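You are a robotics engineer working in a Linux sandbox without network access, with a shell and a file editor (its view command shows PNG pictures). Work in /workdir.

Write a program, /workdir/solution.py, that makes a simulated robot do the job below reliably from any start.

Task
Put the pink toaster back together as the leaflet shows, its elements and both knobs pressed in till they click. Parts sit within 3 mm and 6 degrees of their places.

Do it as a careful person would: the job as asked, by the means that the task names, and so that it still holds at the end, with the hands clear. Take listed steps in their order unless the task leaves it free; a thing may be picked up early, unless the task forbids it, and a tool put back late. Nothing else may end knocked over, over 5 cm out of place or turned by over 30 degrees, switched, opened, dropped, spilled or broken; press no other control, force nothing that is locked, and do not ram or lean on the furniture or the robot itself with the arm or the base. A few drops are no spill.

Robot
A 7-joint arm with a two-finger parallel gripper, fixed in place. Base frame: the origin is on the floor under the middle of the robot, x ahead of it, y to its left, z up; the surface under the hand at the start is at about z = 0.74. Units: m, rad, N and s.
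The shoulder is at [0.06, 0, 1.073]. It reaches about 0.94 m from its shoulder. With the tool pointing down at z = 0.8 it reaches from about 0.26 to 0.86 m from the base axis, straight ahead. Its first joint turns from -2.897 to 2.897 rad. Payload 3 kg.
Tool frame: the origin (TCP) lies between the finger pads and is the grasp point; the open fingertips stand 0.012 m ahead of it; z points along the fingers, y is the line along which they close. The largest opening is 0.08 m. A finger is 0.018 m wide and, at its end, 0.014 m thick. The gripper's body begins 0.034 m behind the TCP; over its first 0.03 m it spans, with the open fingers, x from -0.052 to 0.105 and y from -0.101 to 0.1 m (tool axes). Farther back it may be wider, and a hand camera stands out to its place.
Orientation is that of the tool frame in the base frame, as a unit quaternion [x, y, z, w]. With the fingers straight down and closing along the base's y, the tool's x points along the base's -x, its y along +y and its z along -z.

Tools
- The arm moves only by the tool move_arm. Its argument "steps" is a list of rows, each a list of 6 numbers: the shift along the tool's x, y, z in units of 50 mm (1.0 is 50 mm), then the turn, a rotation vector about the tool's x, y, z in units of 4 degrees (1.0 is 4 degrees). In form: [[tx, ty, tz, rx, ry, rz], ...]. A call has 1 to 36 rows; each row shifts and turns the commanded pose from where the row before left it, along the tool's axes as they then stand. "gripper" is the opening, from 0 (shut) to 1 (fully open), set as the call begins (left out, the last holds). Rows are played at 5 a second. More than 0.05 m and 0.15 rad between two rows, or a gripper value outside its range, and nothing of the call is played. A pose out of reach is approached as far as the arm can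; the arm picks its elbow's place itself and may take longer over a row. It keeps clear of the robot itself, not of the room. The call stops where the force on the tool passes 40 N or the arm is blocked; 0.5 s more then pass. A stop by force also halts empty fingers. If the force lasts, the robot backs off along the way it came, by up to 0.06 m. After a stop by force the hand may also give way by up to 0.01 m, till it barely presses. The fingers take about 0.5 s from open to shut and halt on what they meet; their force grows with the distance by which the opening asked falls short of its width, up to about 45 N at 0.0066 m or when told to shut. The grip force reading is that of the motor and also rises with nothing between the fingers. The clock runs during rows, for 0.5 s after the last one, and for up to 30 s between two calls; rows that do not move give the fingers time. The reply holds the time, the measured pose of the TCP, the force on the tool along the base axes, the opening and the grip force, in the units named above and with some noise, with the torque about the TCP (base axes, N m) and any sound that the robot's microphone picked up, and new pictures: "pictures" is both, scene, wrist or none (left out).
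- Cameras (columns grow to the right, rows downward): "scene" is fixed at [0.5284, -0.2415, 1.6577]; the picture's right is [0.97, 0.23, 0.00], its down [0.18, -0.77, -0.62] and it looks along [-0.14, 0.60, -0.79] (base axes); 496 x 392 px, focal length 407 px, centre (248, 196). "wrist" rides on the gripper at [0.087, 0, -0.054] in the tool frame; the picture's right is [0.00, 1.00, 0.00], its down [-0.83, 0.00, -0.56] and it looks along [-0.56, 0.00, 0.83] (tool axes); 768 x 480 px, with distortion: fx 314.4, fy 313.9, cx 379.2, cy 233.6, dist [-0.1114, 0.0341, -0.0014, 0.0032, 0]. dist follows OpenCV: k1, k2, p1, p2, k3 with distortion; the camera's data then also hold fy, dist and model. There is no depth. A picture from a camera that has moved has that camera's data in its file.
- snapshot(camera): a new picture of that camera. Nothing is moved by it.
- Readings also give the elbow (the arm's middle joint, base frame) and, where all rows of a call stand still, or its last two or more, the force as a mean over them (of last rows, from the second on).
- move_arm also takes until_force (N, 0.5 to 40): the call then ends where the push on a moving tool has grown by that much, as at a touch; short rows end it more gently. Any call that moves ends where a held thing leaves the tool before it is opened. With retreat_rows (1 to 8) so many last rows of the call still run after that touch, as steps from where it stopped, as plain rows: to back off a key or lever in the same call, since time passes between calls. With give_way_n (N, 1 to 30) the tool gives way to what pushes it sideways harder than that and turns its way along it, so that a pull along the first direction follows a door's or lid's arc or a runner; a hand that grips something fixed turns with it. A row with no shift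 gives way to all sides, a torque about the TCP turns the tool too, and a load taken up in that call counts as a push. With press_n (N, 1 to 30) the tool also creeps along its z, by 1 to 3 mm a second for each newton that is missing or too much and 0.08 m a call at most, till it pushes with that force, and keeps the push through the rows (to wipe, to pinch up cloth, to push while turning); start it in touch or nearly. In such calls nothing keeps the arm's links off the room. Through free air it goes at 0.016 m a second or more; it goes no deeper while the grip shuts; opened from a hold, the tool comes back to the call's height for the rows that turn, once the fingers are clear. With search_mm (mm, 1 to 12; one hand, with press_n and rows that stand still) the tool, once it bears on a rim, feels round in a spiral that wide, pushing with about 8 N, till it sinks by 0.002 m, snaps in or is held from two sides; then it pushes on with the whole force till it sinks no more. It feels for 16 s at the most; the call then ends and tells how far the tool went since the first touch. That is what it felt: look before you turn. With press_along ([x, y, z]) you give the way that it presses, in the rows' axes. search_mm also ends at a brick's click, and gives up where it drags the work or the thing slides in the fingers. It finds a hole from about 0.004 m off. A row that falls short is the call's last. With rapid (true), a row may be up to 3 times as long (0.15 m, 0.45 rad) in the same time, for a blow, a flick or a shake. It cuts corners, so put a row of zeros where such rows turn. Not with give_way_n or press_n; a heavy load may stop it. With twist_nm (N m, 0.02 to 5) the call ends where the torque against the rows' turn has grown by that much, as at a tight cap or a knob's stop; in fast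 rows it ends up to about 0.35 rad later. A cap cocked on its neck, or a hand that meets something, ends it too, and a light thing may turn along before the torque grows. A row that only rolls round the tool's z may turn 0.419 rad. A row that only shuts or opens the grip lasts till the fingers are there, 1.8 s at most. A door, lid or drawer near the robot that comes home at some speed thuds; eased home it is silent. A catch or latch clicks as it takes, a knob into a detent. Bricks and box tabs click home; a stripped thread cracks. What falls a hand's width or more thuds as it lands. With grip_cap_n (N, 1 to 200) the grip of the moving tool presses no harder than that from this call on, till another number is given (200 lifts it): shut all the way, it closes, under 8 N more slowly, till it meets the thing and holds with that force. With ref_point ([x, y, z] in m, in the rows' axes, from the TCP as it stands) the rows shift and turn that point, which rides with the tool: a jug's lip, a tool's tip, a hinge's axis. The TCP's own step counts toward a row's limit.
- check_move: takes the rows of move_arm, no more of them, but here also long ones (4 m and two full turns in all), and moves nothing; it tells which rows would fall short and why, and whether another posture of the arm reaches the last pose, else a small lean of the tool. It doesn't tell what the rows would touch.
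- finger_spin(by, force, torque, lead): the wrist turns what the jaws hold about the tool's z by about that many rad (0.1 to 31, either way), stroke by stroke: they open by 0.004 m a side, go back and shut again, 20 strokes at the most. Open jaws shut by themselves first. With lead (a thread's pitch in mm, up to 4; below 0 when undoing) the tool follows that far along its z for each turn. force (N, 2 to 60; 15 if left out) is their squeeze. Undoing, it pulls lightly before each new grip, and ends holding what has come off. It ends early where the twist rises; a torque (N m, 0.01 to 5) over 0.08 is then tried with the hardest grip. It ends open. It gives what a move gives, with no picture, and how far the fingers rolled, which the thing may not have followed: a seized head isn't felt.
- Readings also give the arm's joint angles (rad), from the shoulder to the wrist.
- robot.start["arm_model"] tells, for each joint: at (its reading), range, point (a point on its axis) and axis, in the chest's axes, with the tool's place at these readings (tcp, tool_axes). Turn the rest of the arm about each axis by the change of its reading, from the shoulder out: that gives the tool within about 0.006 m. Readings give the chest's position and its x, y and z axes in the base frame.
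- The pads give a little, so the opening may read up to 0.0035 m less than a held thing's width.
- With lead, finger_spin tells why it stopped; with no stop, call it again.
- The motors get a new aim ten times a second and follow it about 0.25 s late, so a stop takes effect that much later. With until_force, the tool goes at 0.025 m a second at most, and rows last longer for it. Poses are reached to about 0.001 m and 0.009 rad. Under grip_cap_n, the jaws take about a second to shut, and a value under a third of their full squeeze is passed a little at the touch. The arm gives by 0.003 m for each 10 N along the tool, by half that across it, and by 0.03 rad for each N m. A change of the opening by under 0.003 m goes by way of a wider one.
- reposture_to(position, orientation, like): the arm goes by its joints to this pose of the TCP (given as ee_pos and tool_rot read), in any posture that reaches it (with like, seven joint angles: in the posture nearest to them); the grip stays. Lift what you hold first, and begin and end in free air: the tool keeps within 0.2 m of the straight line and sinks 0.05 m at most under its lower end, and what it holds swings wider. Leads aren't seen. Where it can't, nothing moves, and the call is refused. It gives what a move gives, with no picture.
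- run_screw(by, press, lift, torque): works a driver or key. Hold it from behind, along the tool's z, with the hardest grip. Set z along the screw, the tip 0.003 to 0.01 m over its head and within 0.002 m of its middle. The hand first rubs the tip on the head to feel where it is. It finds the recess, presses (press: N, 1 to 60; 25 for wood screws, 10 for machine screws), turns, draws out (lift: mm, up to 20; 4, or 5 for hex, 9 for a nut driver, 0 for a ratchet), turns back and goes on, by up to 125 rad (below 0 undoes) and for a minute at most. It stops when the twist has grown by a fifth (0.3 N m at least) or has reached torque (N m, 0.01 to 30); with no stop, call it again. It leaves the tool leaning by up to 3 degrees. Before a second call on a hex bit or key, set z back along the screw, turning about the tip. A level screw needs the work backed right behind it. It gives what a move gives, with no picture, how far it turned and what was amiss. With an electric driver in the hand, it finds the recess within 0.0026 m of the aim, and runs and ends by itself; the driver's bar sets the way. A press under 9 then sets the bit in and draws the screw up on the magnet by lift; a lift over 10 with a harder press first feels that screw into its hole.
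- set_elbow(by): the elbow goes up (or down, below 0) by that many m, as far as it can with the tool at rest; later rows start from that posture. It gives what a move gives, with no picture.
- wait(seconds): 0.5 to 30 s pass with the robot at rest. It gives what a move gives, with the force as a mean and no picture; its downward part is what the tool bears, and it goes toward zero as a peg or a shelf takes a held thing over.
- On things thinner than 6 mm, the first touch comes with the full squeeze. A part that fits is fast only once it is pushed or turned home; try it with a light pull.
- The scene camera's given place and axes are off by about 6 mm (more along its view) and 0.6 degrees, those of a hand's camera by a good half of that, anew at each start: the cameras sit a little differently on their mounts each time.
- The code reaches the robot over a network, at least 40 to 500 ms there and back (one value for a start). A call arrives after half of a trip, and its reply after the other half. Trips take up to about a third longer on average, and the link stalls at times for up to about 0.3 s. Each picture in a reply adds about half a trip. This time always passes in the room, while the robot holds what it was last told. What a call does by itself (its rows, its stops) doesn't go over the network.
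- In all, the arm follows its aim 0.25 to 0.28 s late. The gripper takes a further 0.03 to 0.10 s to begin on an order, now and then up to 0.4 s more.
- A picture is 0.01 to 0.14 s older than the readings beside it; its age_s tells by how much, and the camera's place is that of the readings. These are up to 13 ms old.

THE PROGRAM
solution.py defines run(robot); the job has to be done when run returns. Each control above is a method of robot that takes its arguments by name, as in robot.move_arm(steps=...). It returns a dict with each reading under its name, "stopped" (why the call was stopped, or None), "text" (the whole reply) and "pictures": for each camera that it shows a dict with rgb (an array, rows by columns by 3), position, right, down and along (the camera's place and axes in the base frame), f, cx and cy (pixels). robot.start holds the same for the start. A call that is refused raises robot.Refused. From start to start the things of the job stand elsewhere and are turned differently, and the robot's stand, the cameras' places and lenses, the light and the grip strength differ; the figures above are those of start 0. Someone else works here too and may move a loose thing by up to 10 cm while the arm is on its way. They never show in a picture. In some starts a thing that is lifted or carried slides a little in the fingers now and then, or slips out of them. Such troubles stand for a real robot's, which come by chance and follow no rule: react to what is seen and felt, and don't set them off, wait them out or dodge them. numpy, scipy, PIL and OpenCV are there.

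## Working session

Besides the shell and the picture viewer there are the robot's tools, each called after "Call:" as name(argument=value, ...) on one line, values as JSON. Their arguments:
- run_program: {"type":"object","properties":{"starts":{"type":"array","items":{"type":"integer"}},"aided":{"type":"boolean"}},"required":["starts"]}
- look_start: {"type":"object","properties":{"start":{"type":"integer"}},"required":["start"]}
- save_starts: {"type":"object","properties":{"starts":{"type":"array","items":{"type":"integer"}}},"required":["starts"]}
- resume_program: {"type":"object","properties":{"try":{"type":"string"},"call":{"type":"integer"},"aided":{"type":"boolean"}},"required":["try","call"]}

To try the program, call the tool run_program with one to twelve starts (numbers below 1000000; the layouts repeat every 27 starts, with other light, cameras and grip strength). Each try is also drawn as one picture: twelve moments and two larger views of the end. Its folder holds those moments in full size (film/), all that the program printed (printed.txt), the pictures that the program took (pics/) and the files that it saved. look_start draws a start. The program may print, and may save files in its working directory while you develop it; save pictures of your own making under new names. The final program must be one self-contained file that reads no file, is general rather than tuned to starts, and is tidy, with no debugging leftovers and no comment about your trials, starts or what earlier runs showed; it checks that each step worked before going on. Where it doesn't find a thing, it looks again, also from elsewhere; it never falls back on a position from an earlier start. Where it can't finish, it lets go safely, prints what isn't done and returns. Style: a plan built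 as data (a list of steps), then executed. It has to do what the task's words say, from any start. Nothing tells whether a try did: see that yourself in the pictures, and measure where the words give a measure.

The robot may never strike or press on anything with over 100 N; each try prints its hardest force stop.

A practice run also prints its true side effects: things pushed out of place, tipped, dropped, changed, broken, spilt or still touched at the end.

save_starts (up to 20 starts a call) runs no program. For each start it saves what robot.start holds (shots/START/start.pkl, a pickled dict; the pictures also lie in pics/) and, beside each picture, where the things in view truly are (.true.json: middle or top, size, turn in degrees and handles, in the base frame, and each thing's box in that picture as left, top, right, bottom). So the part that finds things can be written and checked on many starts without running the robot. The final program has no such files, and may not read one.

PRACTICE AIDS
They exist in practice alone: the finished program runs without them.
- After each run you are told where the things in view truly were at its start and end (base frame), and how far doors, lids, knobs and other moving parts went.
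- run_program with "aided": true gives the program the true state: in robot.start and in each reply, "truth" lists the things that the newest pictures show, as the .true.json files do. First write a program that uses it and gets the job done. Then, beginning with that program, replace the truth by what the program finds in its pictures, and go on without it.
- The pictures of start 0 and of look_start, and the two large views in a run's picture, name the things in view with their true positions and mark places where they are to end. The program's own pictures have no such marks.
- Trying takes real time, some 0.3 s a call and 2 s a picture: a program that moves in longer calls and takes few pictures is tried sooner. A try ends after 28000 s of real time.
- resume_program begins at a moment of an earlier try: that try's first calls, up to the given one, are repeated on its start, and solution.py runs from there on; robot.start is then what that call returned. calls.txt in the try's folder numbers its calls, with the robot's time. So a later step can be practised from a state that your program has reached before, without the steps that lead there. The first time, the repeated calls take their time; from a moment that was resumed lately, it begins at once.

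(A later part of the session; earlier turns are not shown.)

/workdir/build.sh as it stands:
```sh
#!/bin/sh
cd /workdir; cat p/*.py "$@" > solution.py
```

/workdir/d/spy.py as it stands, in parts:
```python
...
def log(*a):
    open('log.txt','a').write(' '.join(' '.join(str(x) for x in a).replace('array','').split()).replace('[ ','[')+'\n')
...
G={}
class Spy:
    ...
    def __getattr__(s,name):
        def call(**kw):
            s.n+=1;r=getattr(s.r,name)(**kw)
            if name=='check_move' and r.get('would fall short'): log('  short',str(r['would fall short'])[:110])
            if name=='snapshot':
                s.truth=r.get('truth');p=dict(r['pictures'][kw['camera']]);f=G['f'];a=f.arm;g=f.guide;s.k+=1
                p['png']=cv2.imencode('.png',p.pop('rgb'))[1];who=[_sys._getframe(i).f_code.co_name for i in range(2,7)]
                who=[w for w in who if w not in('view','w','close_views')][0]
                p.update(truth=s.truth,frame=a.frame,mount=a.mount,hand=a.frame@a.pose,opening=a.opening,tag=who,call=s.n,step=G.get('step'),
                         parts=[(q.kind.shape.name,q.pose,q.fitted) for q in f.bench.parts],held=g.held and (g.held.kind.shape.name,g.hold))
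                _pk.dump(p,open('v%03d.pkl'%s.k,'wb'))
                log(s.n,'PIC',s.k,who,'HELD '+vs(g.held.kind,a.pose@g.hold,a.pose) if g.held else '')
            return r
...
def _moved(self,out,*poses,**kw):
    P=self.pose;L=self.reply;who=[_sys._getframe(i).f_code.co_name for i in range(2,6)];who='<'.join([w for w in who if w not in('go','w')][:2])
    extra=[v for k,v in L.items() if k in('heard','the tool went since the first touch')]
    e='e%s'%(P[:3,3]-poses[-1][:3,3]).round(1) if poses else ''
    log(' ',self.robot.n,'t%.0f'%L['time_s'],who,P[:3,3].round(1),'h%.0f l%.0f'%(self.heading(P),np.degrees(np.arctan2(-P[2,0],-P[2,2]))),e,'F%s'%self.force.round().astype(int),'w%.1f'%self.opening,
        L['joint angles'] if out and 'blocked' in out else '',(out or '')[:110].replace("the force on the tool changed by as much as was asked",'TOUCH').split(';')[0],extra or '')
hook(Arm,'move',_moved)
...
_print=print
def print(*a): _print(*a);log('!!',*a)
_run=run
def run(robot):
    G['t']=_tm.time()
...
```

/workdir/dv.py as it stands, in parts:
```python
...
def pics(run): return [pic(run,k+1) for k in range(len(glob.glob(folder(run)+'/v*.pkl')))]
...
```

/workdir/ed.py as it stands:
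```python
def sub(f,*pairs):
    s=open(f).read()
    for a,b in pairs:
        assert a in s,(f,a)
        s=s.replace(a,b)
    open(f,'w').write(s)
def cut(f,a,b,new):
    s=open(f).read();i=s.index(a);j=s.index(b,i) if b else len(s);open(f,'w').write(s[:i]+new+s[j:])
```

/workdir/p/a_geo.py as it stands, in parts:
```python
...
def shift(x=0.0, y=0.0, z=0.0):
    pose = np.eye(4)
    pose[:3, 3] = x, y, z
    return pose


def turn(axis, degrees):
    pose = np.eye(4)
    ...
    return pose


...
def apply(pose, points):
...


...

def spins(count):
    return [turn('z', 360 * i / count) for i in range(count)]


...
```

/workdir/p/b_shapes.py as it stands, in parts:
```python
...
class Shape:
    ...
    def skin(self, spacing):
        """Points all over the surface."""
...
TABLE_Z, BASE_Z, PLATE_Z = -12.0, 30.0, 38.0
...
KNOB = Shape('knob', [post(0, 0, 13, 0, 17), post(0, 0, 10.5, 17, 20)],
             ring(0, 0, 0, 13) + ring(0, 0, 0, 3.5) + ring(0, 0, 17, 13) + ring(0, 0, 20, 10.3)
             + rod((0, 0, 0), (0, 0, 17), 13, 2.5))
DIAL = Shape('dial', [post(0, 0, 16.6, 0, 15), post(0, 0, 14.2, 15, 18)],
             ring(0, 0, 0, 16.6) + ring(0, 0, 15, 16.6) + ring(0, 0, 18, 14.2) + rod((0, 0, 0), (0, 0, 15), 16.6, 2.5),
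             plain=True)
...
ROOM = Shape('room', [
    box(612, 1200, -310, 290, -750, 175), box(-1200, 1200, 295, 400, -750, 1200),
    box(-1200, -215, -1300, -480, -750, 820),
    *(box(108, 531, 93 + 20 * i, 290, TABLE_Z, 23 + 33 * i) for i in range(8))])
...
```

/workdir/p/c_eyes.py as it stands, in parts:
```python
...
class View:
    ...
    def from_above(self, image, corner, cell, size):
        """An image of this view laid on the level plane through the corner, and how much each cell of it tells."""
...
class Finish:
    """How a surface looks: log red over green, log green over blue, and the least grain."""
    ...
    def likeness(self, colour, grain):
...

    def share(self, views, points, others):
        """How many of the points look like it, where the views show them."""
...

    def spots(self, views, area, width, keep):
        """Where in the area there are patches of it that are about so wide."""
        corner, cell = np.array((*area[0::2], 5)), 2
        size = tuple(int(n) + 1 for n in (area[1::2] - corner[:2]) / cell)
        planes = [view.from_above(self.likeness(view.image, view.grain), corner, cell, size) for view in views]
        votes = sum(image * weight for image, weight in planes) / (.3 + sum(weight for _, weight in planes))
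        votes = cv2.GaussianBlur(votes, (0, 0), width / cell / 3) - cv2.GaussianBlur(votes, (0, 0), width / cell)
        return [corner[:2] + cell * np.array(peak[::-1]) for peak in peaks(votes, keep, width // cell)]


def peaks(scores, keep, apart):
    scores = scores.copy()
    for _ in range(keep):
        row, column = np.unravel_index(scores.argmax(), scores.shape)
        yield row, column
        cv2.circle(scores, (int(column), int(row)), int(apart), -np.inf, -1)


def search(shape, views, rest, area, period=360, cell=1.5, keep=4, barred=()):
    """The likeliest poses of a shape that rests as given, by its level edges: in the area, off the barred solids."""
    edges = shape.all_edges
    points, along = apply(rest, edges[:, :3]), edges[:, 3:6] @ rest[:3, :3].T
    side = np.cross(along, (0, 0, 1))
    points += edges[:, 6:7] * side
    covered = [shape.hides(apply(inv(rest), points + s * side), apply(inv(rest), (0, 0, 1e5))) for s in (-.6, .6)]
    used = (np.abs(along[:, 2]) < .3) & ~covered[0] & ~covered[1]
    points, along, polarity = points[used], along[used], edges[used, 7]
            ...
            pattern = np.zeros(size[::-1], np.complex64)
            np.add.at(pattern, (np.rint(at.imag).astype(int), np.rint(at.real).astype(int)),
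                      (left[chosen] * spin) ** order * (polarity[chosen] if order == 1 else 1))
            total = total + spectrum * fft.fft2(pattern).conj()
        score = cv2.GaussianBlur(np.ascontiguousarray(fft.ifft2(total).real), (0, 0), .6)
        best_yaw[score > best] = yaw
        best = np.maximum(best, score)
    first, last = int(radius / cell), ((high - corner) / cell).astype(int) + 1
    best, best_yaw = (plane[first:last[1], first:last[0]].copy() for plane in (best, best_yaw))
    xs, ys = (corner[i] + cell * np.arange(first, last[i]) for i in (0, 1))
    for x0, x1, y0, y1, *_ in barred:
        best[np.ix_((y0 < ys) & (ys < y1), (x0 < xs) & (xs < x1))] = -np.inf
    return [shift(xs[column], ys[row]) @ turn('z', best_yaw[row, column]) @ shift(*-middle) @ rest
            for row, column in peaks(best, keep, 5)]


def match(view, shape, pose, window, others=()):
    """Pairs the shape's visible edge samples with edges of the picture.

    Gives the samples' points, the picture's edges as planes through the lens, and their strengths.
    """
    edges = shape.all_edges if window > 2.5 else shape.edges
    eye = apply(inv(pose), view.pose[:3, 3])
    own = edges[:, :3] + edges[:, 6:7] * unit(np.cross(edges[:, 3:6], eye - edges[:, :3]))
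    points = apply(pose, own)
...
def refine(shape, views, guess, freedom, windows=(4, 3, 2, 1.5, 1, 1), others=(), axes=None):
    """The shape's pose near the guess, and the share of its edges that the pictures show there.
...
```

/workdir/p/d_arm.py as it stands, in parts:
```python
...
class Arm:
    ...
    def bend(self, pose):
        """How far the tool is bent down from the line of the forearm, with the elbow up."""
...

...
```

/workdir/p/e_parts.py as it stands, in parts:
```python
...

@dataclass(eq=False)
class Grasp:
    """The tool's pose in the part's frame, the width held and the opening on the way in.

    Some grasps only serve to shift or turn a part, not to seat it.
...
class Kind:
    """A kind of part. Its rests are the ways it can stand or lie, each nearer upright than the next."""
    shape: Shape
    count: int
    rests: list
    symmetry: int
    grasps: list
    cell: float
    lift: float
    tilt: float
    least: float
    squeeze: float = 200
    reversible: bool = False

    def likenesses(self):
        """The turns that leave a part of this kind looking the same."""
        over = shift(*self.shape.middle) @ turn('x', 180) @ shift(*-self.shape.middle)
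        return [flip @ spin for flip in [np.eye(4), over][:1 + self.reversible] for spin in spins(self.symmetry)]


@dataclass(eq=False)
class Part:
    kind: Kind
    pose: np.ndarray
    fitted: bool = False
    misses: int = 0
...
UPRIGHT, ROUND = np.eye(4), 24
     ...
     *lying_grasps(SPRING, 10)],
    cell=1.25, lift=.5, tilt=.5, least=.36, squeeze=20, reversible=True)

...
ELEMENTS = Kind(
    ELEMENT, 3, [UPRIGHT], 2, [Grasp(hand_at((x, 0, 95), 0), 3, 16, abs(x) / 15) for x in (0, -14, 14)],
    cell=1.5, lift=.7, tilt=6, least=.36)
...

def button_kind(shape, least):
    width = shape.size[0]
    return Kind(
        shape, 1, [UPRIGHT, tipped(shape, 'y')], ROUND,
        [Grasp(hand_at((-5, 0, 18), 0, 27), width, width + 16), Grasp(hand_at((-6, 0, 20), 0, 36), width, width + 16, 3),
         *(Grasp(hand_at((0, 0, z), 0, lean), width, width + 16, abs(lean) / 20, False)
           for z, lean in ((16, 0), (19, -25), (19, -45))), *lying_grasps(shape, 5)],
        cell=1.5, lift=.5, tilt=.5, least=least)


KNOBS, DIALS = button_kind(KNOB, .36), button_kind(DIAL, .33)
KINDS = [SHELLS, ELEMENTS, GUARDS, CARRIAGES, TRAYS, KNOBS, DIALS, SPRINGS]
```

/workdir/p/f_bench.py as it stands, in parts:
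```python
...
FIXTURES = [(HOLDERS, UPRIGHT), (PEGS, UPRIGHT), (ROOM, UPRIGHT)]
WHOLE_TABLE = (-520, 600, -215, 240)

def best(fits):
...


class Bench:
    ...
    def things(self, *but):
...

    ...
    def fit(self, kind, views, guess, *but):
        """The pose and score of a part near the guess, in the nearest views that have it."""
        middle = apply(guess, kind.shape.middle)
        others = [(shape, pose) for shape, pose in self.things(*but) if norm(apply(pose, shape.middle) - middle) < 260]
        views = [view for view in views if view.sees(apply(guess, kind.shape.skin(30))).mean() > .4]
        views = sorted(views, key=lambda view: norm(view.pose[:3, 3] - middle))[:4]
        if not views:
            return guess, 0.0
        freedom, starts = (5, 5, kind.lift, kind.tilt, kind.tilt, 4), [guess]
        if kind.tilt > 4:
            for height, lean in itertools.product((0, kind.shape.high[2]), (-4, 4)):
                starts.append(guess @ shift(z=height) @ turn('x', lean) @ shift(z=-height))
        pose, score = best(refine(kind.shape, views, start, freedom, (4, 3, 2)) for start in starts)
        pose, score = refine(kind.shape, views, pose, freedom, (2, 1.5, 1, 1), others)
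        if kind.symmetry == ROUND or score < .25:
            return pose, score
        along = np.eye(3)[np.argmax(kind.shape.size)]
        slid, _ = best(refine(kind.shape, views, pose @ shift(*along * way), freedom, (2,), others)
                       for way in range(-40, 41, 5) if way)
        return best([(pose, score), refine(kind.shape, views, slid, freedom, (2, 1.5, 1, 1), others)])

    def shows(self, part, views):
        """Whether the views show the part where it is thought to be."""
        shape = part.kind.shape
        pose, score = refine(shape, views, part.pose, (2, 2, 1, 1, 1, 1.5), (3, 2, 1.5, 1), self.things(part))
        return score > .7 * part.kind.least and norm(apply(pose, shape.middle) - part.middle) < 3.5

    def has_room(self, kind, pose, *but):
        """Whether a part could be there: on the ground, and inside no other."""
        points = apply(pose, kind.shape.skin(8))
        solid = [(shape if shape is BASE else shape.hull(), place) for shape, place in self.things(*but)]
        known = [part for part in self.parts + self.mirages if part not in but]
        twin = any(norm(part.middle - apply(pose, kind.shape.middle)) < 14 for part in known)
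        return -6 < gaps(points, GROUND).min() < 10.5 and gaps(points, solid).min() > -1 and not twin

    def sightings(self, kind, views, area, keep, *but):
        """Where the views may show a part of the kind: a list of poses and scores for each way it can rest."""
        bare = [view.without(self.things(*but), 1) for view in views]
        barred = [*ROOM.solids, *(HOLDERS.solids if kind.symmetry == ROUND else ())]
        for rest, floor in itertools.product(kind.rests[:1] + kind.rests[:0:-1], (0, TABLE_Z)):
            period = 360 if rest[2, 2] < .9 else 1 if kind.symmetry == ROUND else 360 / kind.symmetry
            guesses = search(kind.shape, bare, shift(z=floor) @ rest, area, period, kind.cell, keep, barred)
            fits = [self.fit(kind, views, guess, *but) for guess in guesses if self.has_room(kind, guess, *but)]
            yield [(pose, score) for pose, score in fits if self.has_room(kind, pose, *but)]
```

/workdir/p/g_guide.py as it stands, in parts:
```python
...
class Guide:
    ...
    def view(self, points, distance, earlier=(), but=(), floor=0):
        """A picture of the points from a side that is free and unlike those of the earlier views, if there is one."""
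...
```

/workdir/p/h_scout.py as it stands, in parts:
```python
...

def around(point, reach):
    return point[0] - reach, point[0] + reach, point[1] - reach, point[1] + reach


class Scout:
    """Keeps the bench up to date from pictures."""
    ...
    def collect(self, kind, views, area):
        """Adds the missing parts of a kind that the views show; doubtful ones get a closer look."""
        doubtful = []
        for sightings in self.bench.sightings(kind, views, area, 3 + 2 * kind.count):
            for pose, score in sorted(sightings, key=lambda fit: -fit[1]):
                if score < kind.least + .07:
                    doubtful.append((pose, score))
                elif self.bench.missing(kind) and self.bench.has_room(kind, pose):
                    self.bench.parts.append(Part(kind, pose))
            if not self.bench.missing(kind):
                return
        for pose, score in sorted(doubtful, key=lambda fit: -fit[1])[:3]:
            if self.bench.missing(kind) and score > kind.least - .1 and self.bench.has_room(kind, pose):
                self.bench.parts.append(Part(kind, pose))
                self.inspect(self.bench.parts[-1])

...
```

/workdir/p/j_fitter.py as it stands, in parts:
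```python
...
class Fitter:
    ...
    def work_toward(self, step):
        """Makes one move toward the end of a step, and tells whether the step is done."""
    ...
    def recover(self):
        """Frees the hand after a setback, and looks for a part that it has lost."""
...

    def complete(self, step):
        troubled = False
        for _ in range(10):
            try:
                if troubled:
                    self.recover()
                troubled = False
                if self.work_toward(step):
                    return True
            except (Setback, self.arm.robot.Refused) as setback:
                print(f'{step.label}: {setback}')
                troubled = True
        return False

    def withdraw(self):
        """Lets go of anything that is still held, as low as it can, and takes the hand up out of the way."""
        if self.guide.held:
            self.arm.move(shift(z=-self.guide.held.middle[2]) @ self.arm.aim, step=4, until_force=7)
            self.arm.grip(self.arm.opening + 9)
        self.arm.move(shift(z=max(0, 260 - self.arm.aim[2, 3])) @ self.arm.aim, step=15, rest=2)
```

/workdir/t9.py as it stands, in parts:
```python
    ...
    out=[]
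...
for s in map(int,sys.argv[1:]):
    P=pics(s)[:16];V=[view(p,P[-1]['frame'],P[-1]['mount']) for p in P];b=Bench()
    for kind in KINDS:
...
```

View /workdir/v/a.png

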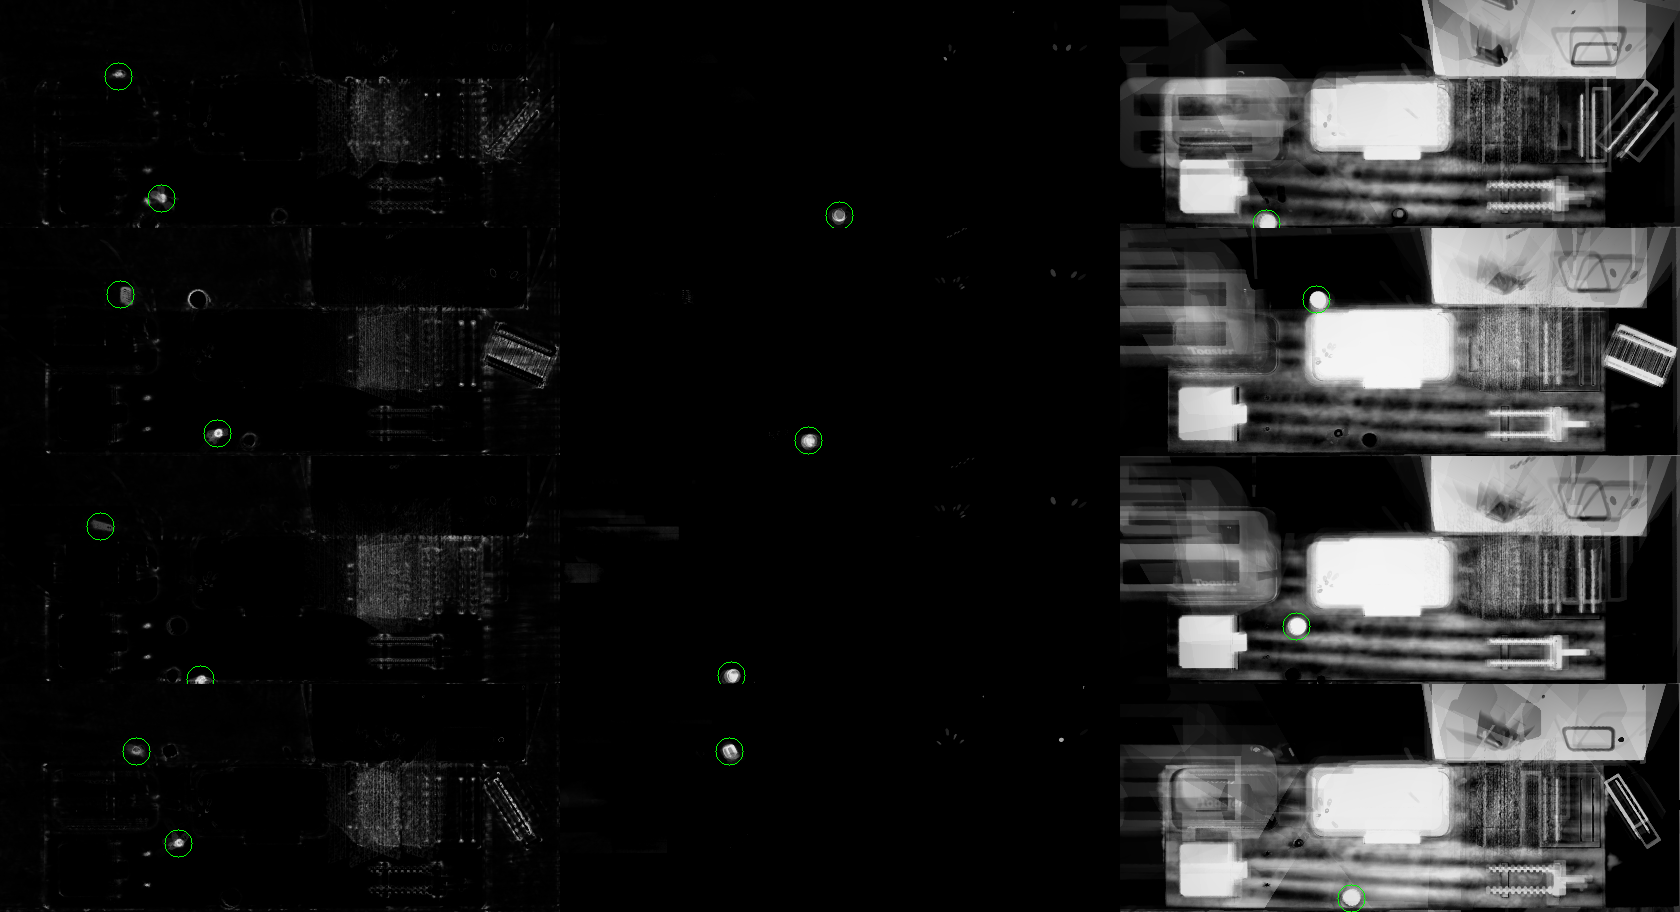

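```bash
cd /workdir; python3 - <<'E'
from ed import *
cut('p/c_eyes.py',"    def spots(self","def search(",'''    def spots(self, views, area, width, keep):
        """Where in the area there are patches of it that are about so wide."""
        corner, cell = np.array((*area[0::2], 5)), 2
        size = tuple(int(n) + 1 for n in (area[1::2] - corner[:2]) / cell)
        planes = [view.from_above(self.likeness(view.image, view.grain), corner, cell, size) for view in views]
        votes = sum(image * weight for image, weight in planes) / (.3 + sum(weight for _, weight in planes))
        votes = cv2.GaussianBlur(votes, (0, 0), width / cell / 3) - cv2.GaussianBlur(votes, (0, 0), width / cell)
        return [point for point, _ in peaks(votes, corner, cell, keep, width, ROOM.solids)]


def peaks(scores, corner, cell, keep, apart, barred):
    """The highest points of a map that lie off the barred solids, each with its cell."""
    scores = scores.copy()
    xs, ys = (corner[i] + cell * np.arange(scores.shape[1 - i]) for i in (0, 1))
    for x0, x1, y0, y1, *_ in barred:
        scores[np.ix_((y0 < ys) & (ys < y1), (x0 < xs) & (xs < x1))] = -np.inf
    for _ in range(keep):
        row, column = np.unravel_index(scores.argmax(), scores.shape)
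        yield (xs[column], ys[row]), (row, column)
        cv2.circle(scores, (int(column), int(row)), round(apart / cell), -np.inf, -1)


''')
cut('p/c_eyes.py',"    best, best_yaw = (plane[first","def match(",'''    best, best_yaw = (plane[first:last[1], first:last[0]] for plane in (best, best_yaw))
    return [shift(*point) @ turn('z', best_yaw[at]) @ shift(*-middle) @ rest
            for point, at in peaks(best, corner + first * cell, cell, keep, 5 * cell, barred)]


''')
sub('p/a_geo.py',("def spins(count):","""def around(point, reach):
    return point[0] - reach, point[0] + reach, point[1] - reach, point[1] + reach


def spins(count):"""))
sub('p/h_scout.py',("""def around(point, reach):
    return point[0] - reach, point[0] + reach, point[1] - reach, point[1] + reach


""",""))
sub('p/e_parts.py',("    reversible: bool = False\n","    reversible: bool = False\n    finish: Finish = None\n"),
("least=.36, squeeze=20, reversible=True)","least=.24, squeeze=20, reversible=True, finish=Finish(.68, .6, .06))"),
("def button_kind(shape, least):","def button_kind(shape, least, finish):"),("tilt=.5, least=least)","tilt=.5, least=least, finish=finish)"),
("button_kind(KNOB, .36), button_kind(DIAL, .33)","button_kind(KNOB, .3, Finish(1.15, .17)), button_kind(DIAL, .27, Finish(.03, .13))"))
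cut('p/f_bench.py',"        pose, score = refine(kind.shape, views, pose, freedom, (2, 1.5, 1, 1), others)","    def has_room(",'''        pose, score = refine(kind.shape, views, pose, freedom, (2, 1.5, 1, 1), others)
        if kind.finish or score < .25:
            return pose, score * kind.resemblance(views, pose, others)
        along = np.eye(3)[np.argmax(kind.shape.size)]
        for slides in ([(0, -24, 0), (0, 24, 0)], [along * way for way in range(-40, 41, 5) if way]):
            slid, _ = best(refine(kind.shape, views, pose @ shift(*way), freedom, (2,), others) for way in slides)
            pose, score = best([(pose, score), refine(kind.shape, views, slid, freedom, (2, 1.5, 1, 1), others)])
        return pose, score

    def shows(self, part, views):
        """Whether the views show the part where it is thought to be."""
        kind, others = part.kind, self.things(part)
        pose, score = refine(kind.shape, views, part.pose, (2, 2, 1, 1, 1, 1.5), (3, 2, 1.5, 1), others)
        near = norm(apply(pose, kind.shape.middle) - part.middle) < 3.5
        return near and score * kind.resemblance(views, pose, others) > .7 * kind.least

''')
cut('p/f_bench.py',"        barred = [*ROOM.solids",None,'''        areas = [RACK if kind is ELEMENTS else area]
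        if kind.finish:
            areas, keep = [around(spot, 15) for spot in kind.finish.spots(bare, area, kind.shape.size[0], keep)], 1
        for rest, floor in itertools.product(kind.rests[:1] + kind.rests[:0:-1], (0, TABLE_Z)):
            period = 360 if rest[2, 2] < .9 else 1 if kind.symmetry == ROUND else 360 / kind.symmetry
            guesses = [guess for area in areas for guess in
                       search(kind.shape, bare, shift(z=floor) @ rest, area, period, kind.cell, keep, ROOM.solids)]
            fits = [self.fit(kind, views, guess, *but) for guess in guesses if self.has_room(kind, guess, *but)]
            yield [(pose, score) for pose, score in fits if self.has_room(kind, pose, *but)]
''')
sub('p/f_bench.py',("WHOLE_TABLE = (-520, 600, -215, 240)","WHOLE_TABLE, RACK = (-520, 600, -215, 240), (165, 305, -50, 25)"))
sub('p/e_parts.py',("""for spin in spins(self.symmetry)]

""","""for spin in spins(self.symmetry)]

    def resemblance(self, views, pose, others):
        \"\"\"How far the views show the kind's finish inside its outline, from 0 to 1.\"\"\"
        inside = apply(pose, self.shape.middle + .75 * (self.shape.skin(4) - self.shape.middle)) if self.finish else ()
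        return min(1, self.finish.share(views, inside, others) / .8) if self.finish else 1

"""))
cut('p/e_parts.py',"        inside = apply(pose, self.shape.middle + .75","\n\n@dataclass(eq=False)\nclass Part",'''        if not self.finish:
            return 1
        inside = apply(pose, self.shape.middle + .75 * (self.shape.skin(4) - self.shape.middle))
        return min(1, self.finish.share(views, inside, others) / .8)
''')
sub('t9.py',("P=pics(s)[:16];","P=[p for p in pics(s)[:18] if p['tag'] not in('inspect','verify')];"))
E
(timeout 500 python3 t9.py 284 270 55 87 27 > o1.txt 2>&1 &) ; timeout 500 python3 t9.py 272 277 278 291 122 > o2.txt 2>&1; sleep 20; cat o1.txt o2.txt | cut -c1-170
```

```text
284 shell 4s  0.53[1 0 1] /
284 element 6s  0.50[0 0 1] 0.50[0 0 0] / 0.30X(192,-3) /
284 guard 24s  0.51[ 0  0 -1] / 0.48[ 0 -1  0] / 0.20X(358,0) / 0.18X(357,-21) / 0.12X(363,-54) / 0.16X(331,-3) /
284 carriage 3s  0.57[0 0 0] 0.13X(345,42) /
284 tray 3s  0.55[0 0 0] /
284 knob 0s  0.42[-1  0  0] 0.00X(-195,-149) /
284 dial 1s  0.47[0 0 1] 0.20X(180,96) /
284 spring 1s  0.47[0 1 0] 0.25X(-287,87) / 0.33[0 0 0] 0.18X(517,-11) /
270 shell 4s  0.66[0 0 0] /
270 element 3s  0.53[-1  0  0] 0.51[0 0 0] 0.48[2 0 0] /
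270 guard 6s  0.58[0 0 0] 0.48[-2  0 11] /
270 carriage 4s  0.61[ 0  0 -1] 0.17X(414,74) /
270 tray 5s  0.62[ 1  0 -1] /
270 knob 2s  0.15[ 2 -5  9] / 0.26[-1  2 -3] / 0.07X(-182,98) / 0.56[0 0 0] 0.00X(543,141) /
270 dial 1s  0.52[1 1 0] 0.22X(219,94) /
270 spring 2s  0.57[0 1 0] 0.04X(459,-36) / 0.38[-1  0  0] 0.03X(460,-49) /
55 shell 4s  0.64[1 0 0] 0.13X(343,-144) /
55 element 4s  0.54[1 0 0] 0.54[ 1 -1  0] 0.53[1 0 0] /
55 guard 21s  0.61[ 1 -1  0] / 0.25X(-321,-197) / 0.67[ 1 -1  1] /
55 carriage 3s  0.73[0 0 0] 0.12X(-237,-180) /
55 tray 5s  0.60[ 2 -1  0] /
55 knob 1s  0.73[0 0 0] 0.00X(-274,102) /
55 dial 1s  0.34X(-120,94) / 0.56[1 0 0] 0.16X(125,95) /
55 spring 2s  0.66[1 0 0] 0.10X(-274,97) / 0.17[-2  3  8] / 0.23X(-262,85) / 0.20[ -1 -10   0] /
87 shell 4s  0.67[0 0 0] /
87 element 5s  0.52[1 0 0] 0.52[1 0 0] 0.50[ 1 -1  0] /
87 guard 9s  0.59[0 0 0] 0.58[ 0 -1  0] /
87 carriage 3s  0.70[0 0 0] /
87 tray 4s  0.58[ 1  0 -1] /
87 knob 1s  0.65[ 0 -1  0] 0.00X(-293,90) /
87 dial 1s  0.43[1 0 0] 0.22X(208,93) /
87 spring 1s  0.51[ 0 -1  0] 0.44X(-306,97) 0.03X(300,7) /
27 shell 5s  0.66[0 0 0] /
27 element 4s  0.55[-1 -1  0] 0.53[ 0 -1  1] 0.51[ 0 -1  1] /
27 guard 18s  0.60[ 0 -1  0] / 0.64[0 0 0] /
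27 carriage 3s  0.69[ 0 -1  0] 0.14X(-244,-180) /
27 tray 5s  0.63[ 1 -1 -1] /
27 knob 2s  0.16[ 2 -5  8] / 0.25[-1  2 -3] / 0.12X(-175,100) / 0.47[0 0 0] 0.00X(-247,105) /
27 dial 1s  0.53[ 0 -1  0] 0.08X(432,-193) /
27 spring 1s  0.59[1 0 0] 0.12X(286,21) / 0.41[ 0 -1  0] 0.03X(-232,-101) /
272 shell 4s  0.55[-1  1  0] 0.23X(508,-32) /
272 element 4s  0.49[0 1 0] 0.48[0 1 0] / 0.24X(270,-23) /
272 guard 35s  0.48[-1  1 -1] 0.45[-1  1 -1] / 0.34[ -3   0 -11] / 0.28X(412,5) / 0.26X(401,-11) / 0.20X(422,-33) / 0.18X(429,-20) /
272 carriage 3s  0.54[-1  1 -1] /
272 tray 6s  0.50[ 0  1 -1] / 0.31X(-351,-129) /
272 knob 1s  0.60[ 0  1 -1] 0.00X(-156,-7) /
272 dial 1s  0.48[-1  1 -1] 0.20X(-275,-134) /
272 spring 1s  0.56[ 0  1 -1] 0.43[ 0  1 -1] 0.03X(-424,-202) /
277 shell 4s  0.58[ 0 -1  0] /
277 element 4s  0.53[-1  0  0] 0.48[0 0 0] 0.47[-1  0  0] /
277 guard 10s  0.54[ 0 -1 -1] / 0.53[-1  0  0] /
277 carriage 3s  0.62[ 0 -1  0] 0.20X(368,36) /
277 tray 4s  0.55[ 0  0 -1] /
277 knob 1s  0.14X(-5,92) / 0.52[-1  0  0] 0.01X(-33,92) /
277 dial 1s  0.47[-1  0  0] 0.02X(125,-90) /
277 spring 1s  0.55[0 0 0] 0.50[ 0 -1 -1] 0.05X(466,-45) /
278 shell 4s  0.61[-1  0  1] /
278 element 4s  0.55[1 0 0] 0.52[1 0 0] 0.51[0 0 1] /
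278 guard 24s  0.57[0 0 0] / 0.24X(-193,-220) / 0.20X(439,-21) / 0.55[0 0 1] /
278 carriage 3s  0.61[0 0 0] 0.20X(415,76) /
278 tray 5s  0.58[ 1  0 -1] /
278 knob 1s  0.67[0 0 0] 0.00X(-53,-183) /
278 dial 1s  0.56[0 0 0] 0.19X(214,93) /
278 spring 1s  0.59[0 0 0] 0.56[0 0 0] 0.03X(455,-28) /
291 shell 4s  0.63[ 0 -1  0] /
291 element 8s  0.56[0 0 0] 0.53[0 0 0] / 0.38X(227,-12) /
291 guard 10s  0.61[ 1  0 -1] 0.56[ 0  0 -1] /
291 carriage 3s  0.67[ 1  0 -1] /
291 tray 5s  0.59[ 0  0 -1] /
291 knob 1s  0.70[ 1 -1 -1] 0.00X(-164,56) /
291 dial 1s  0.51[ 0  1 -1] 0.19X(213,93) /
291 spring 1s  0.57[ 1  0 -1] 0.50[ 0 -1 -1] 0.12X(-425,65) /
122 shell 3s  0.56[0 0 0] 0.19X(391,-16) /
122 element 4s  0.55[0 0 2] 0.48[1 0 1] 0.45[0 0 1] /
122 guard 16s  0.59[1 0 1] / 0.59[1 0 1] /
122 carriage 4s  0.70[0 0 1] /
122 tray 5s  0.62[3 0 1] /
122 knob 1s  0.61[0 0 0] 0.00X(-201,-151) /
122 dial 1s  0.48[1 0 1] 0.18X(274,95) /
122 spring 2s  0.53[0 1 1] 0.23X(-269,83) / 0.30[2 0 0] / 0.33X(-257,84) 0.02X(-443,-53) /
```

```bash
cd /workdir; python3 - <<'E'
from ed import *
cut('p/f_bench.py',"        for rest, floor in itertools.product(kind.rests[:1]",None,'''        for rest in kind.rests[:1] + kind.rests[:0:-1]:
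            period = 360 if rest[2, 2] < .9 else 1 if kind.symmetry == ROUND else 360 / kind.symmetry
            guesses = [guess for area, floor in itertools.product(areas, (0, TABLE_Z)) for guess in
                       search(kind.shape, bare, shift(z=floor) @ rest, area, period, kind.cell, keep, ROOM.solids)]
            fits = [self.fit(kind, views, guess, *but) for guess in guesses if self.has_room(kind, guess, *but)]
            yield [(pose, score) for pose, score in fits if self.has_room(kind, pose, *but)]
''')
sub('p/h_scout.py',("""        doubtful = []
        for sightings in self.bench.sightings(kind, views, area, 3 + 2 * kind.count):
""","""        doubtful, by_rest = [], self.bench.sightings(kind, views, area, 3 + 2 * kind.count)
        for sightings in [sum(by_rest, [])] if kind.finish else by_rest:
"""))
cut('p/j_fitter.py',"    def complete(self, step):","    def withdraw(",'''    def complete(self, step):
        """Works at a step till it is done or keeps going wrong in the same way."""
        troubles, troubled = [], False
        for _ in range(14):
            try:
                if troubled:
                    self.recover()
                troubled = False
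                if self.work_toward(step):
                    return True
            except (Setback, self.arm.robot.Refused) as setback:
                print(f'{step.label}: {setback}')
                troubles, troubled = troubles + [str(setback)], True
                if troubles.count(troubles[-1]) > 3:
                    break
        return False

''')
sub('d/spy.py',("def print(*a): _print(*a);log('!!',*a)","""def print(*a):
    _print(*a);log('!!',*a);G['n']=G.get('n',0)+1
    if G['n']>G.get('most',5) and not a[0].startswith(('Not','The')): raise SystemExit('too many')"""),
("            s.n+=1;r=getattr(s.r,name)(**kw)\n","""            s.n+=1;r=getattr(s.r,name)(**kw)
            if _tm.time()-G['t']>G.get('wall',2700): raise SystemExit('wall')
            if name in('set_elbow','reposture_to'): log(' ',s.n,name,'t%.0f'%r['time_s'],np.round(G['f'].arm.reply['joint angles'],1),'>',np.round(r['joint angles'],1),'dp',((np.array(r['ee_pos'])-G['f'].arm.reply['ee_pos'])*1e3).round(1),r['stopped'] or '')
"""),
("L['joint angles'] if out and 'blocked' in out else ''","'q%s b%.0f'%(np.round(L['joint angles'],1),self.bend(P)) if who.startswith('travel') or out and 'blocked' in out else ''"))
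E
./build.sh d/spy.py; python3 -m pyflakes solution.py 2>/dev/null | head; python3 -c "import solution"
```

```text
(no output)
```

Call:
run_program(starts=[299,306,308,321,301,324], aided=true)

```text
start 299: the program ran to its end; ended at 698 s after 420 calls; force stops 0; side effects: none; picture: runs/017_start299/film.png
truly, at the start (base frame, m): copper spring middle [0.614, 0.391, 0.767], turned 87.0 degrees; copper spring middle [0.445, 0.263, 0.767], turned 38.0 degrees; bread carriage middle [0.475, -0.082, 0.773], turned -90.0 degrees; wire guard middle [0.615, -0.11, 0.79], turned 0.0 degrees; wire guard middle [0.615, -0.18, 0.79], turned 0.0 degrees; pink toaster shell middle [0.633, 0.545, 0.817], turned -90.0 degrees; crumb tray middle [0.495, 0.567, 0.762], turned 0.0 degrees; heating element middle [0.615, 0.043, 0.801], turned 0.0 degrees; heating element middle [0.615, 0.0, 0.801], turned 0.0 degrees; heating element middle [0.615, -0.043, 0.801], turned 0.0 degrees; red lever knob middle [0.429, 0.358, 0.762], turned -172.0 degrees; cream dial middle [0.499, 0.082, 0.761], turned 74.0 degrees; toaster parts board middle [0.562, 0.225, 0.754], turned -90.0 degrees; toaster base middle [0.62, 0.233, 0.81], turned -90.0 degrees
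truly, at the end (base frame, m): bread carriage middle [0.627, 0.17, 0.832], turned -90.0 degrees; wire guard middle [0.649, 0.218, 0.82], turned 90.0 degrees; wire guard middle [0.606, 0.218, 0.82], turned 90.0 degrees; pink toaster shell middle [0.627, 0.209, 0.847], turned -90.0 degrees; crumb tray middle [0.606, 0.21, 0.77], turned -90.0 degrees; heating element middle [0.627, 0.222, 0.832], turned 90.0 degrees; heating element middle [0.669, 0.222, 0.832], turned 90.0 degrees; red lever knob middle [0.627, 0.079, 0.847], turned 143.0 degrees; cream dial middle [0.605, 0.344, 0.791], turned -105.0 degrees; toaster base middle [0.62, 0.232, 0.81], turned -90.0 degrees; toaster parts board middle [0.562, 0.225, 0.754], turned -90.0 degrees
truly, parts that move: pink mailer front wall turns from 90 (shut) to 0 (open) degrees: -0.4 at the start, -0.4 to -0.4 on the way, -0.4 at the end; pink mailer left front ear turns from 90 (shut) to 0 (open) degrees: -0 at the start, -0 to -0 on the way, -0 at the end
The toaster is together.

start 306: the program ran to its end; ended at 736 s after 354 calls; force stops 0; side effects: none; picture: runs/017_start306/film.png
truly, at the start (base frame, m): copper spring middle [0.283, 0.478, 0.767], turned -43.0 degrees; copper spring middle [0.302, 0.455, 0.767], turned -150.0 degrees; bread carriage middle [0.5, 0.313, 0.773], turned -45.0 degrees; wire guard middle [0.619, 0.392, 0.79], turned 45.0 degrees; wire guard middle [0.682, 0.24, 0.778], turned -139.0 degrees; pink toaster shell middle [0.168, 0.868, 0.817], turned -45.0 degrees; crumb tray middle [0.055, 0.786, 0.762], turned 45.0 degrees; heating element middle [0.511, 0.5, 0.801], turned 45.0 degrees; heating element middle [0.541, 0.47, 0.801], turned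 45.0 degrees; heating element middle [0.572, 0.44, 0.801], turned 45.0 degrees; red lever knob middle [0.206, 0.538, 0.762], turned 60.0 degrees; cream dial middle [0.196, 0.691, 0.761], turned -45.0 degrees; toaster parts board middle [0.344, 0.592, 0.754], turned -45.0 degrees; toaster base middle [0.38, 0.638, 0.81], turned -45.0 degrees
truly, at the end (base frame, m): copper spring middle [0.441, 0.556, 0.805], turned 172.0 degrees; bread carriage middle [0.429, 0.599, 0.832], turned -45.0 degrees; wire guard middle [0.411, 0.647, 0.82], turned 135.0 degrees; wire guard middle [0.381, 0.618, 0.82], turned -45.0 degrees; pink toaster shell middle [0.169, 0.868, 0.817], turned -45.0 degrees; crumb tray middle [0.055, 0.786, 0.762], turned 45.0 degrees; heating element middle [0.393, 0.636, 0.832], turned 135.0 degrees; heating element middle [0.422, 0.665, 0.832], turned 135.0 degrees; heating element middle [0.363, 0.606, 0.832], turned 135.0 degrees; red lever knob middle [0.206, 0.538, 0.762], turned 60.0 degrees; cream dial middle [0.196, 0.691, 0.761], turned -45.0 degrees; toaster base middle [0.38, 0.638, 0.81], turned -45.0 degrees; toaster parts board middle [0.345, 0.592, 0.754], turned -45.0 degrees
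truly, parts that move: pink mailer left front ear turns from 90 (shut) to 0 (open) degrees: -0 at the start, -0 to -0 on the way, -0 at the end; pink mailer right front ear turns from 90 (shut) to 0 (open) degrees: -0.2 at the start, -0.2 to -0.2 on the way, -0.2 at the end; pink mailer front wall turns from 90 (shut) to 0 (open) degrees: -0.3 at the start, -0.3 to -0.3 on the way, -0.3 at the end
shell: there is no way to take the shell
shell: there is no way to take the shell
shell: there is no way to take the shell
shell: there is no way to take the shell
Not done: shell, crumb tray, lever knob, dial

start 308: the program ran to its end; ended at 806 s after 426 calls; force stops 0; side effects: none; picture: runs/017_start308/film.png
truly, at the start (base frame, m): copper spring middle [0.221, 0.406, 0.767], turned 96.0 degrees; copper spring middle [0.062, 0.571, 0.767], turned 47.0 degrees; bread carriage middle [0.429, 0.243, 0.773], turned -45.0 degrees; wire guard middle [0.629, 0.219, 0.778], turned 36.0 degrees; wire guard middle [0.598, 0.272, 0.79], turned 45.0 degrees; pink toaster shell middle [0.098, 0.798, 0.817], turned -45.0 degrees; crumb tray middle [-0.016, 0.716, 0.762], turned 45.0 degrees; heating element middle [0.44, 0.43, 0.801], turned 45.0 degrees; heating element middle [0.47, 0.399, 0.801], turned 45.0 degrees; heating element middle [0.501, 0.369, 0.801], turned 45.0 degrees; red lever knob middle [0.13, 0.498, 0.762], turned -71.0 degrees; cream dial middle [0.252, 0.363, 0.761], turned -42.0 degrees; toaster parts board middle [0.274, 0.521, 0.754], turned -45.0 degrees; toaster base middle [0.309, 0.567, 0.81], turned -45.0 degrees
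truly, at the end (base frame, m): bread carriage middle [0.358, 0.528, 0.832], turned -45.0 degrees; wire guard middle [0.309, 0.547, 0.82], turned 135.0 degrees; wire guard middle [0.339, 0.577, 0.82], turned 135.0 degrees; pink toaster shell middle [0.33, 0.556, 0.847], turned -45.0 degrees; crumb tray middle [0.315, 0.542, 0.77], turned -45.0 degrees; heating element middle [0.321, 0.565, 0.832], turned 135.0 degrees; heating element middle [0.351, 0.595, 0.832], turned 135.0 degrees; heating element middle [0.292, 0.535, 0.832], turned 135.0 degrees; red lever knob middle [0.423, 0.464, 0.847], turned 63.0 degrees; cream dial middle [0.22, 0.636, 0.791], turned 106.0 degrees; toaster base middle [0.309, 0.567, 0.81], turned -45.0 degrees; toaster parts board middle [0.274, 0.521, 0.754], turned -45.0 degrees
truly, parts that move: pink mailer front wall turns from 90 (shut) to 0 (open) degrees: -0.2 at the start, -0.2 to -0.2 on the way, -0.2 at the end; pink mailer left front ear turns from 90 (shut) to 0 (open) degrees: 0.2 at the start, 0.2 to 0.2 on the way, 0.2 at the end
The toaster is together.

start 321: the program ran to its end; ended at 1094 s after 563 calls; force stops 0; side effects: none; picture: runs/017_start321/film.png
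truly, at the start (base frame, m): copper spring middle [0.63, 0.491, 0.755], turned 90.0 degrees; copper spring middle [0.334, 0.28, 0.767], turned -104.0 degrees; bread carriage middle [0.375, -0.032, 0.773], turned -90.0 degrees; wire guard middle [0.524, -0.209, 0.778], turned 159.0 degrees; wire guard middle [0.515, -0.13, 0.79], turned 0.0 degrees; pink toaster shell middle [0.533, 0.595, 0.817], turned -90.0 degrees; crumb tray middle [0.395, 0.617, 0.762], turned 0.0 degrees; heating element middle [0.515, 0.093, 0.801], turned 0.0 degrees; heating element middle [0.515, 0.05, 0.801], turned 0.0 degrees; heating element middle [0.515, 0.007, 0.801], turned 0.0 degrees; red lever knob middle [0.397, 0.429, 0.762], turned -121.0 degrees; cream dial middle [0.382, 0.142, 0.761], turned 121.0 degrees; toaster leaflet middle [0.715, -0.035, 0.873], turned -90.0 degrees
truly, at the end (base frame, m): bread carriage middle [0.527, 0.22, 0.832], turned -90.0 degrees; wire guard middle [0.548, 0.268, 0.82], turned 90.0 degrees; pink toaster shell middle [0.528, 0.259, 0.847], turned -90.0 degrees; crumb tray middle [0.506, 0.26, 0.77], turned -90.0 degrees; heating element middle [0.527, 0.272, 0.832], turned 90.0 degrees; heating element middle [0.569, 0.272, 0.832], turned 90.0 degrees; red lever knob middle [0.527, 0.128, 0.847], turned -1.0 degrees; cream dial middle [0.505, 0.394, 0.791], turned 106.0 degrees; toaster base middle [0.52, 0.282, 0.81], turned -90.0 degrees; toaster parts board middle [0.462, 0.275, 0.754], turned -90.0 degrees
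truly, parts that move: top dresser drawer slides from 0 (shut) to 475 (open) mm: 0 at the start, 0 to 0 on the way, 0 at the end; pink mailer front wall turns from 90 (shut) to 0 (open) degrees: -0 at the start, -0 to -0 on the way, -0 at the end; pink mailer left front ear turns from 90 (shut) to 0 (open) degrees: 0 at the start, 0 to 0 on the way, 0 at the end
front guard: the guard does not go in
crumb tray: the tray is not where it was
The toaster is together.

start 301: the program ran to its end; ended at 1054 s after 658 calls; force stops 0; side effects: none; picture: runs/017_start301/film.png
truly, at the start (base frame, m): copper spring middle [0.262, 0.27, 0.767], turned 154.0 degrees; copper spring middle [0.242, 0.328, 0.767], turned -159.0 degrees; bread carriage middle [0.465, 0.136, 0.773], turned -45.0 degrees; wire guard middle [0.583, 0.216, 0.79], turned 45.0 degrees; wire guard middle [0.681, 0.064, 0.753], turned -165.0 degrees; pink toaster shell middle [0.133, 0.692, 0.817], turned -45.0 degrees; crumb tray middle [0.02, 0.61, 0.762], turned 45.0 degrees; heating element middle [0.475, 0.324, 0.801], turned 45.0 degrees; heating element middle [0.506, 0.293, 0.801], turned 45.0 degrees; heating element middle [0.536, 0.263, 0.801], turned 45.0 degrees; red lever knob middle [0.146, 0.472, 0.762], turned 105.0 degrees; cream dial middle [0.148, 0.387, 0.761], turned 71.0 degrees; toaster parts board middle [0.309, 0.415, 0.754], turned -45.0 degrees; toaster base middle [0.345, 0.461, 0.81], turned -45.0 degrees; toaster leaflet middle [0.693, 0.395, 0.873], turned -45.0 degrees
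truly, at the end (base frame, m): bread carriage middle [0.394, 0.422, 0.832], turned -45.0 degrees; wire guard middle [0.374, 0.471, 0.82], turned 135.0 degrees; wire guard middle [0.345, 0.441, 0.82], turned 135.0 degrees; pink toaster shell middle [0.365, 0.451, 0.847], turned -45.0 degrees; crumb tray middle [0.35, 0.436, 0.77], turned -45.0 degrees; heating element middle [0.357, 0.459, 0.832], turned 135.0 degrees; heating element middle [0.387, 0.489, 0.832], turned 135.0 degrees; cream dial middle [0.255, 0.53, 0.791], turned -155.0 degrees; toaster base middle [0.345, 0.461, 0.81], turned -45.0 degrees; toaster parts board middle [0.309, 0.415, 0.754], turned -45.0 degrees
truly, parts that move: pink mailer right front ear turns from 90 (shut) to 0 (open) degrees: -0 at the start, -0 to -0 on the way, -0 at the end; top dresser drawer slides from 0 (shut) to 475 (open) mm: 0 at the start, 0 to 0 on the way, 0 at the end; second dresser drawer slides from 0 (shut) to 475 (open) mm: 0 at the start, 0 to 0 on the way, 0 at the end; pink mailer front wall turns from 90 (shut) to 0 (open) degrees: -0 at the start, -0 to -0 on the way, -0 at the end; pink mailer left front ear turns from 90 (shut) to 0 (open) degrees: 0.1 at the start, 0.1 to 0.1 on the way, 0.1 at the end
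front guard: the guard is not where it was
crumb tray: the tray is not where it was
The toaster is together.

start 324: the program ran to its end; ended at 1471 s after 764 calls; force stops 0; side effects: none; picture: runs/017_start324/film.png
truly, at the start (base frame, m): copper spring middle [0.214, 0.562, 0.767], turned 152.0 degrees; bread carriage middle [0.5, 0.172, 0.773], turned -45.0 degrees; wire guard middle [0.619, 0.251, 0.79], turned 45.0 degrees; wire guard middle [0.727, 0.146, 0.778], turned 78.0 degrees; pink toaster shell middle [0.168, 0.727, 0.817], turned -45.0 degrees; crumb tray middle [0.055, 0.645, 0.762], turned 45.0 degrees; heating element middle [0.511, 0.359, 0.801], turned 45.0 degrees; heating element middle [0.541, 0.329, 0.801], turned 45.0 degrees; heating element middle [0.572, 0.298, 0.801], turned 45.0 degrees; red lever knob middle [0.331, 0.706, 0.753], turned -19.0 degrees; cream dial middle [0.211, 0.411, 0.761], turned 27.0 degrees; toaster leaflet middle [0.742, 0.41, 0.873], turned -45.0 degrees
truly, at the end (base frame, m): bread carriage middle [0.43, 0.458, 0.832], turned -45.0 degrees; wire guard middle [0.411, 0.506, 0.82], turned 135.0 degrees; wire guard middle [0.381, 0.477, 0.82], turned 135.0 degrees; pink toaster shell middle [0.401, 0.487, 0.847], turned -45.0 degrees; crumb tray middle [0.387, 0.471, 0.77], turned -45.0 degrees; heating element middle [0.393, 0.494, 0.832], turned 135.0 degrees; heating element middle [0.423, 0.524, 0.832], turned 135.0 degrees; red lever knob middle [0.495, 0.393, 0.847], turned -11.0 degrees; cream dial middle [0.291, 0.565, 0.791], turned -2.0 degrees; toaster base middle [0.381, 0.497, 0.81], turned -45.0 degrees; toaster parts board middle [0.345, 0.451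, 0.754], turned -45.0 degrees
truly, parts that move: pink mailer front wall turns from 90 (shut) to 0 (open) degrees: -0.1 at the start, -0.1 to -0.1 on the way, -0.1 at the end; pink mailer left front ear turns from 90 (shut) to 0 (open) degrees: 0.5 at the start, 0.5 to 0.5 on the way, 0.5 at the end; pink mailer right front ear turns from 90 (shut) to 0 (open) degrees: -0.1 at the start, -0.1 to -0.1 on the way, -0.1 at the end
front spring: the shell slipped out of the fingers
front guard: the guard does not go in
crumb tray: the tray does not go in
dial: the dial is not where it was
The toaster is together.
```

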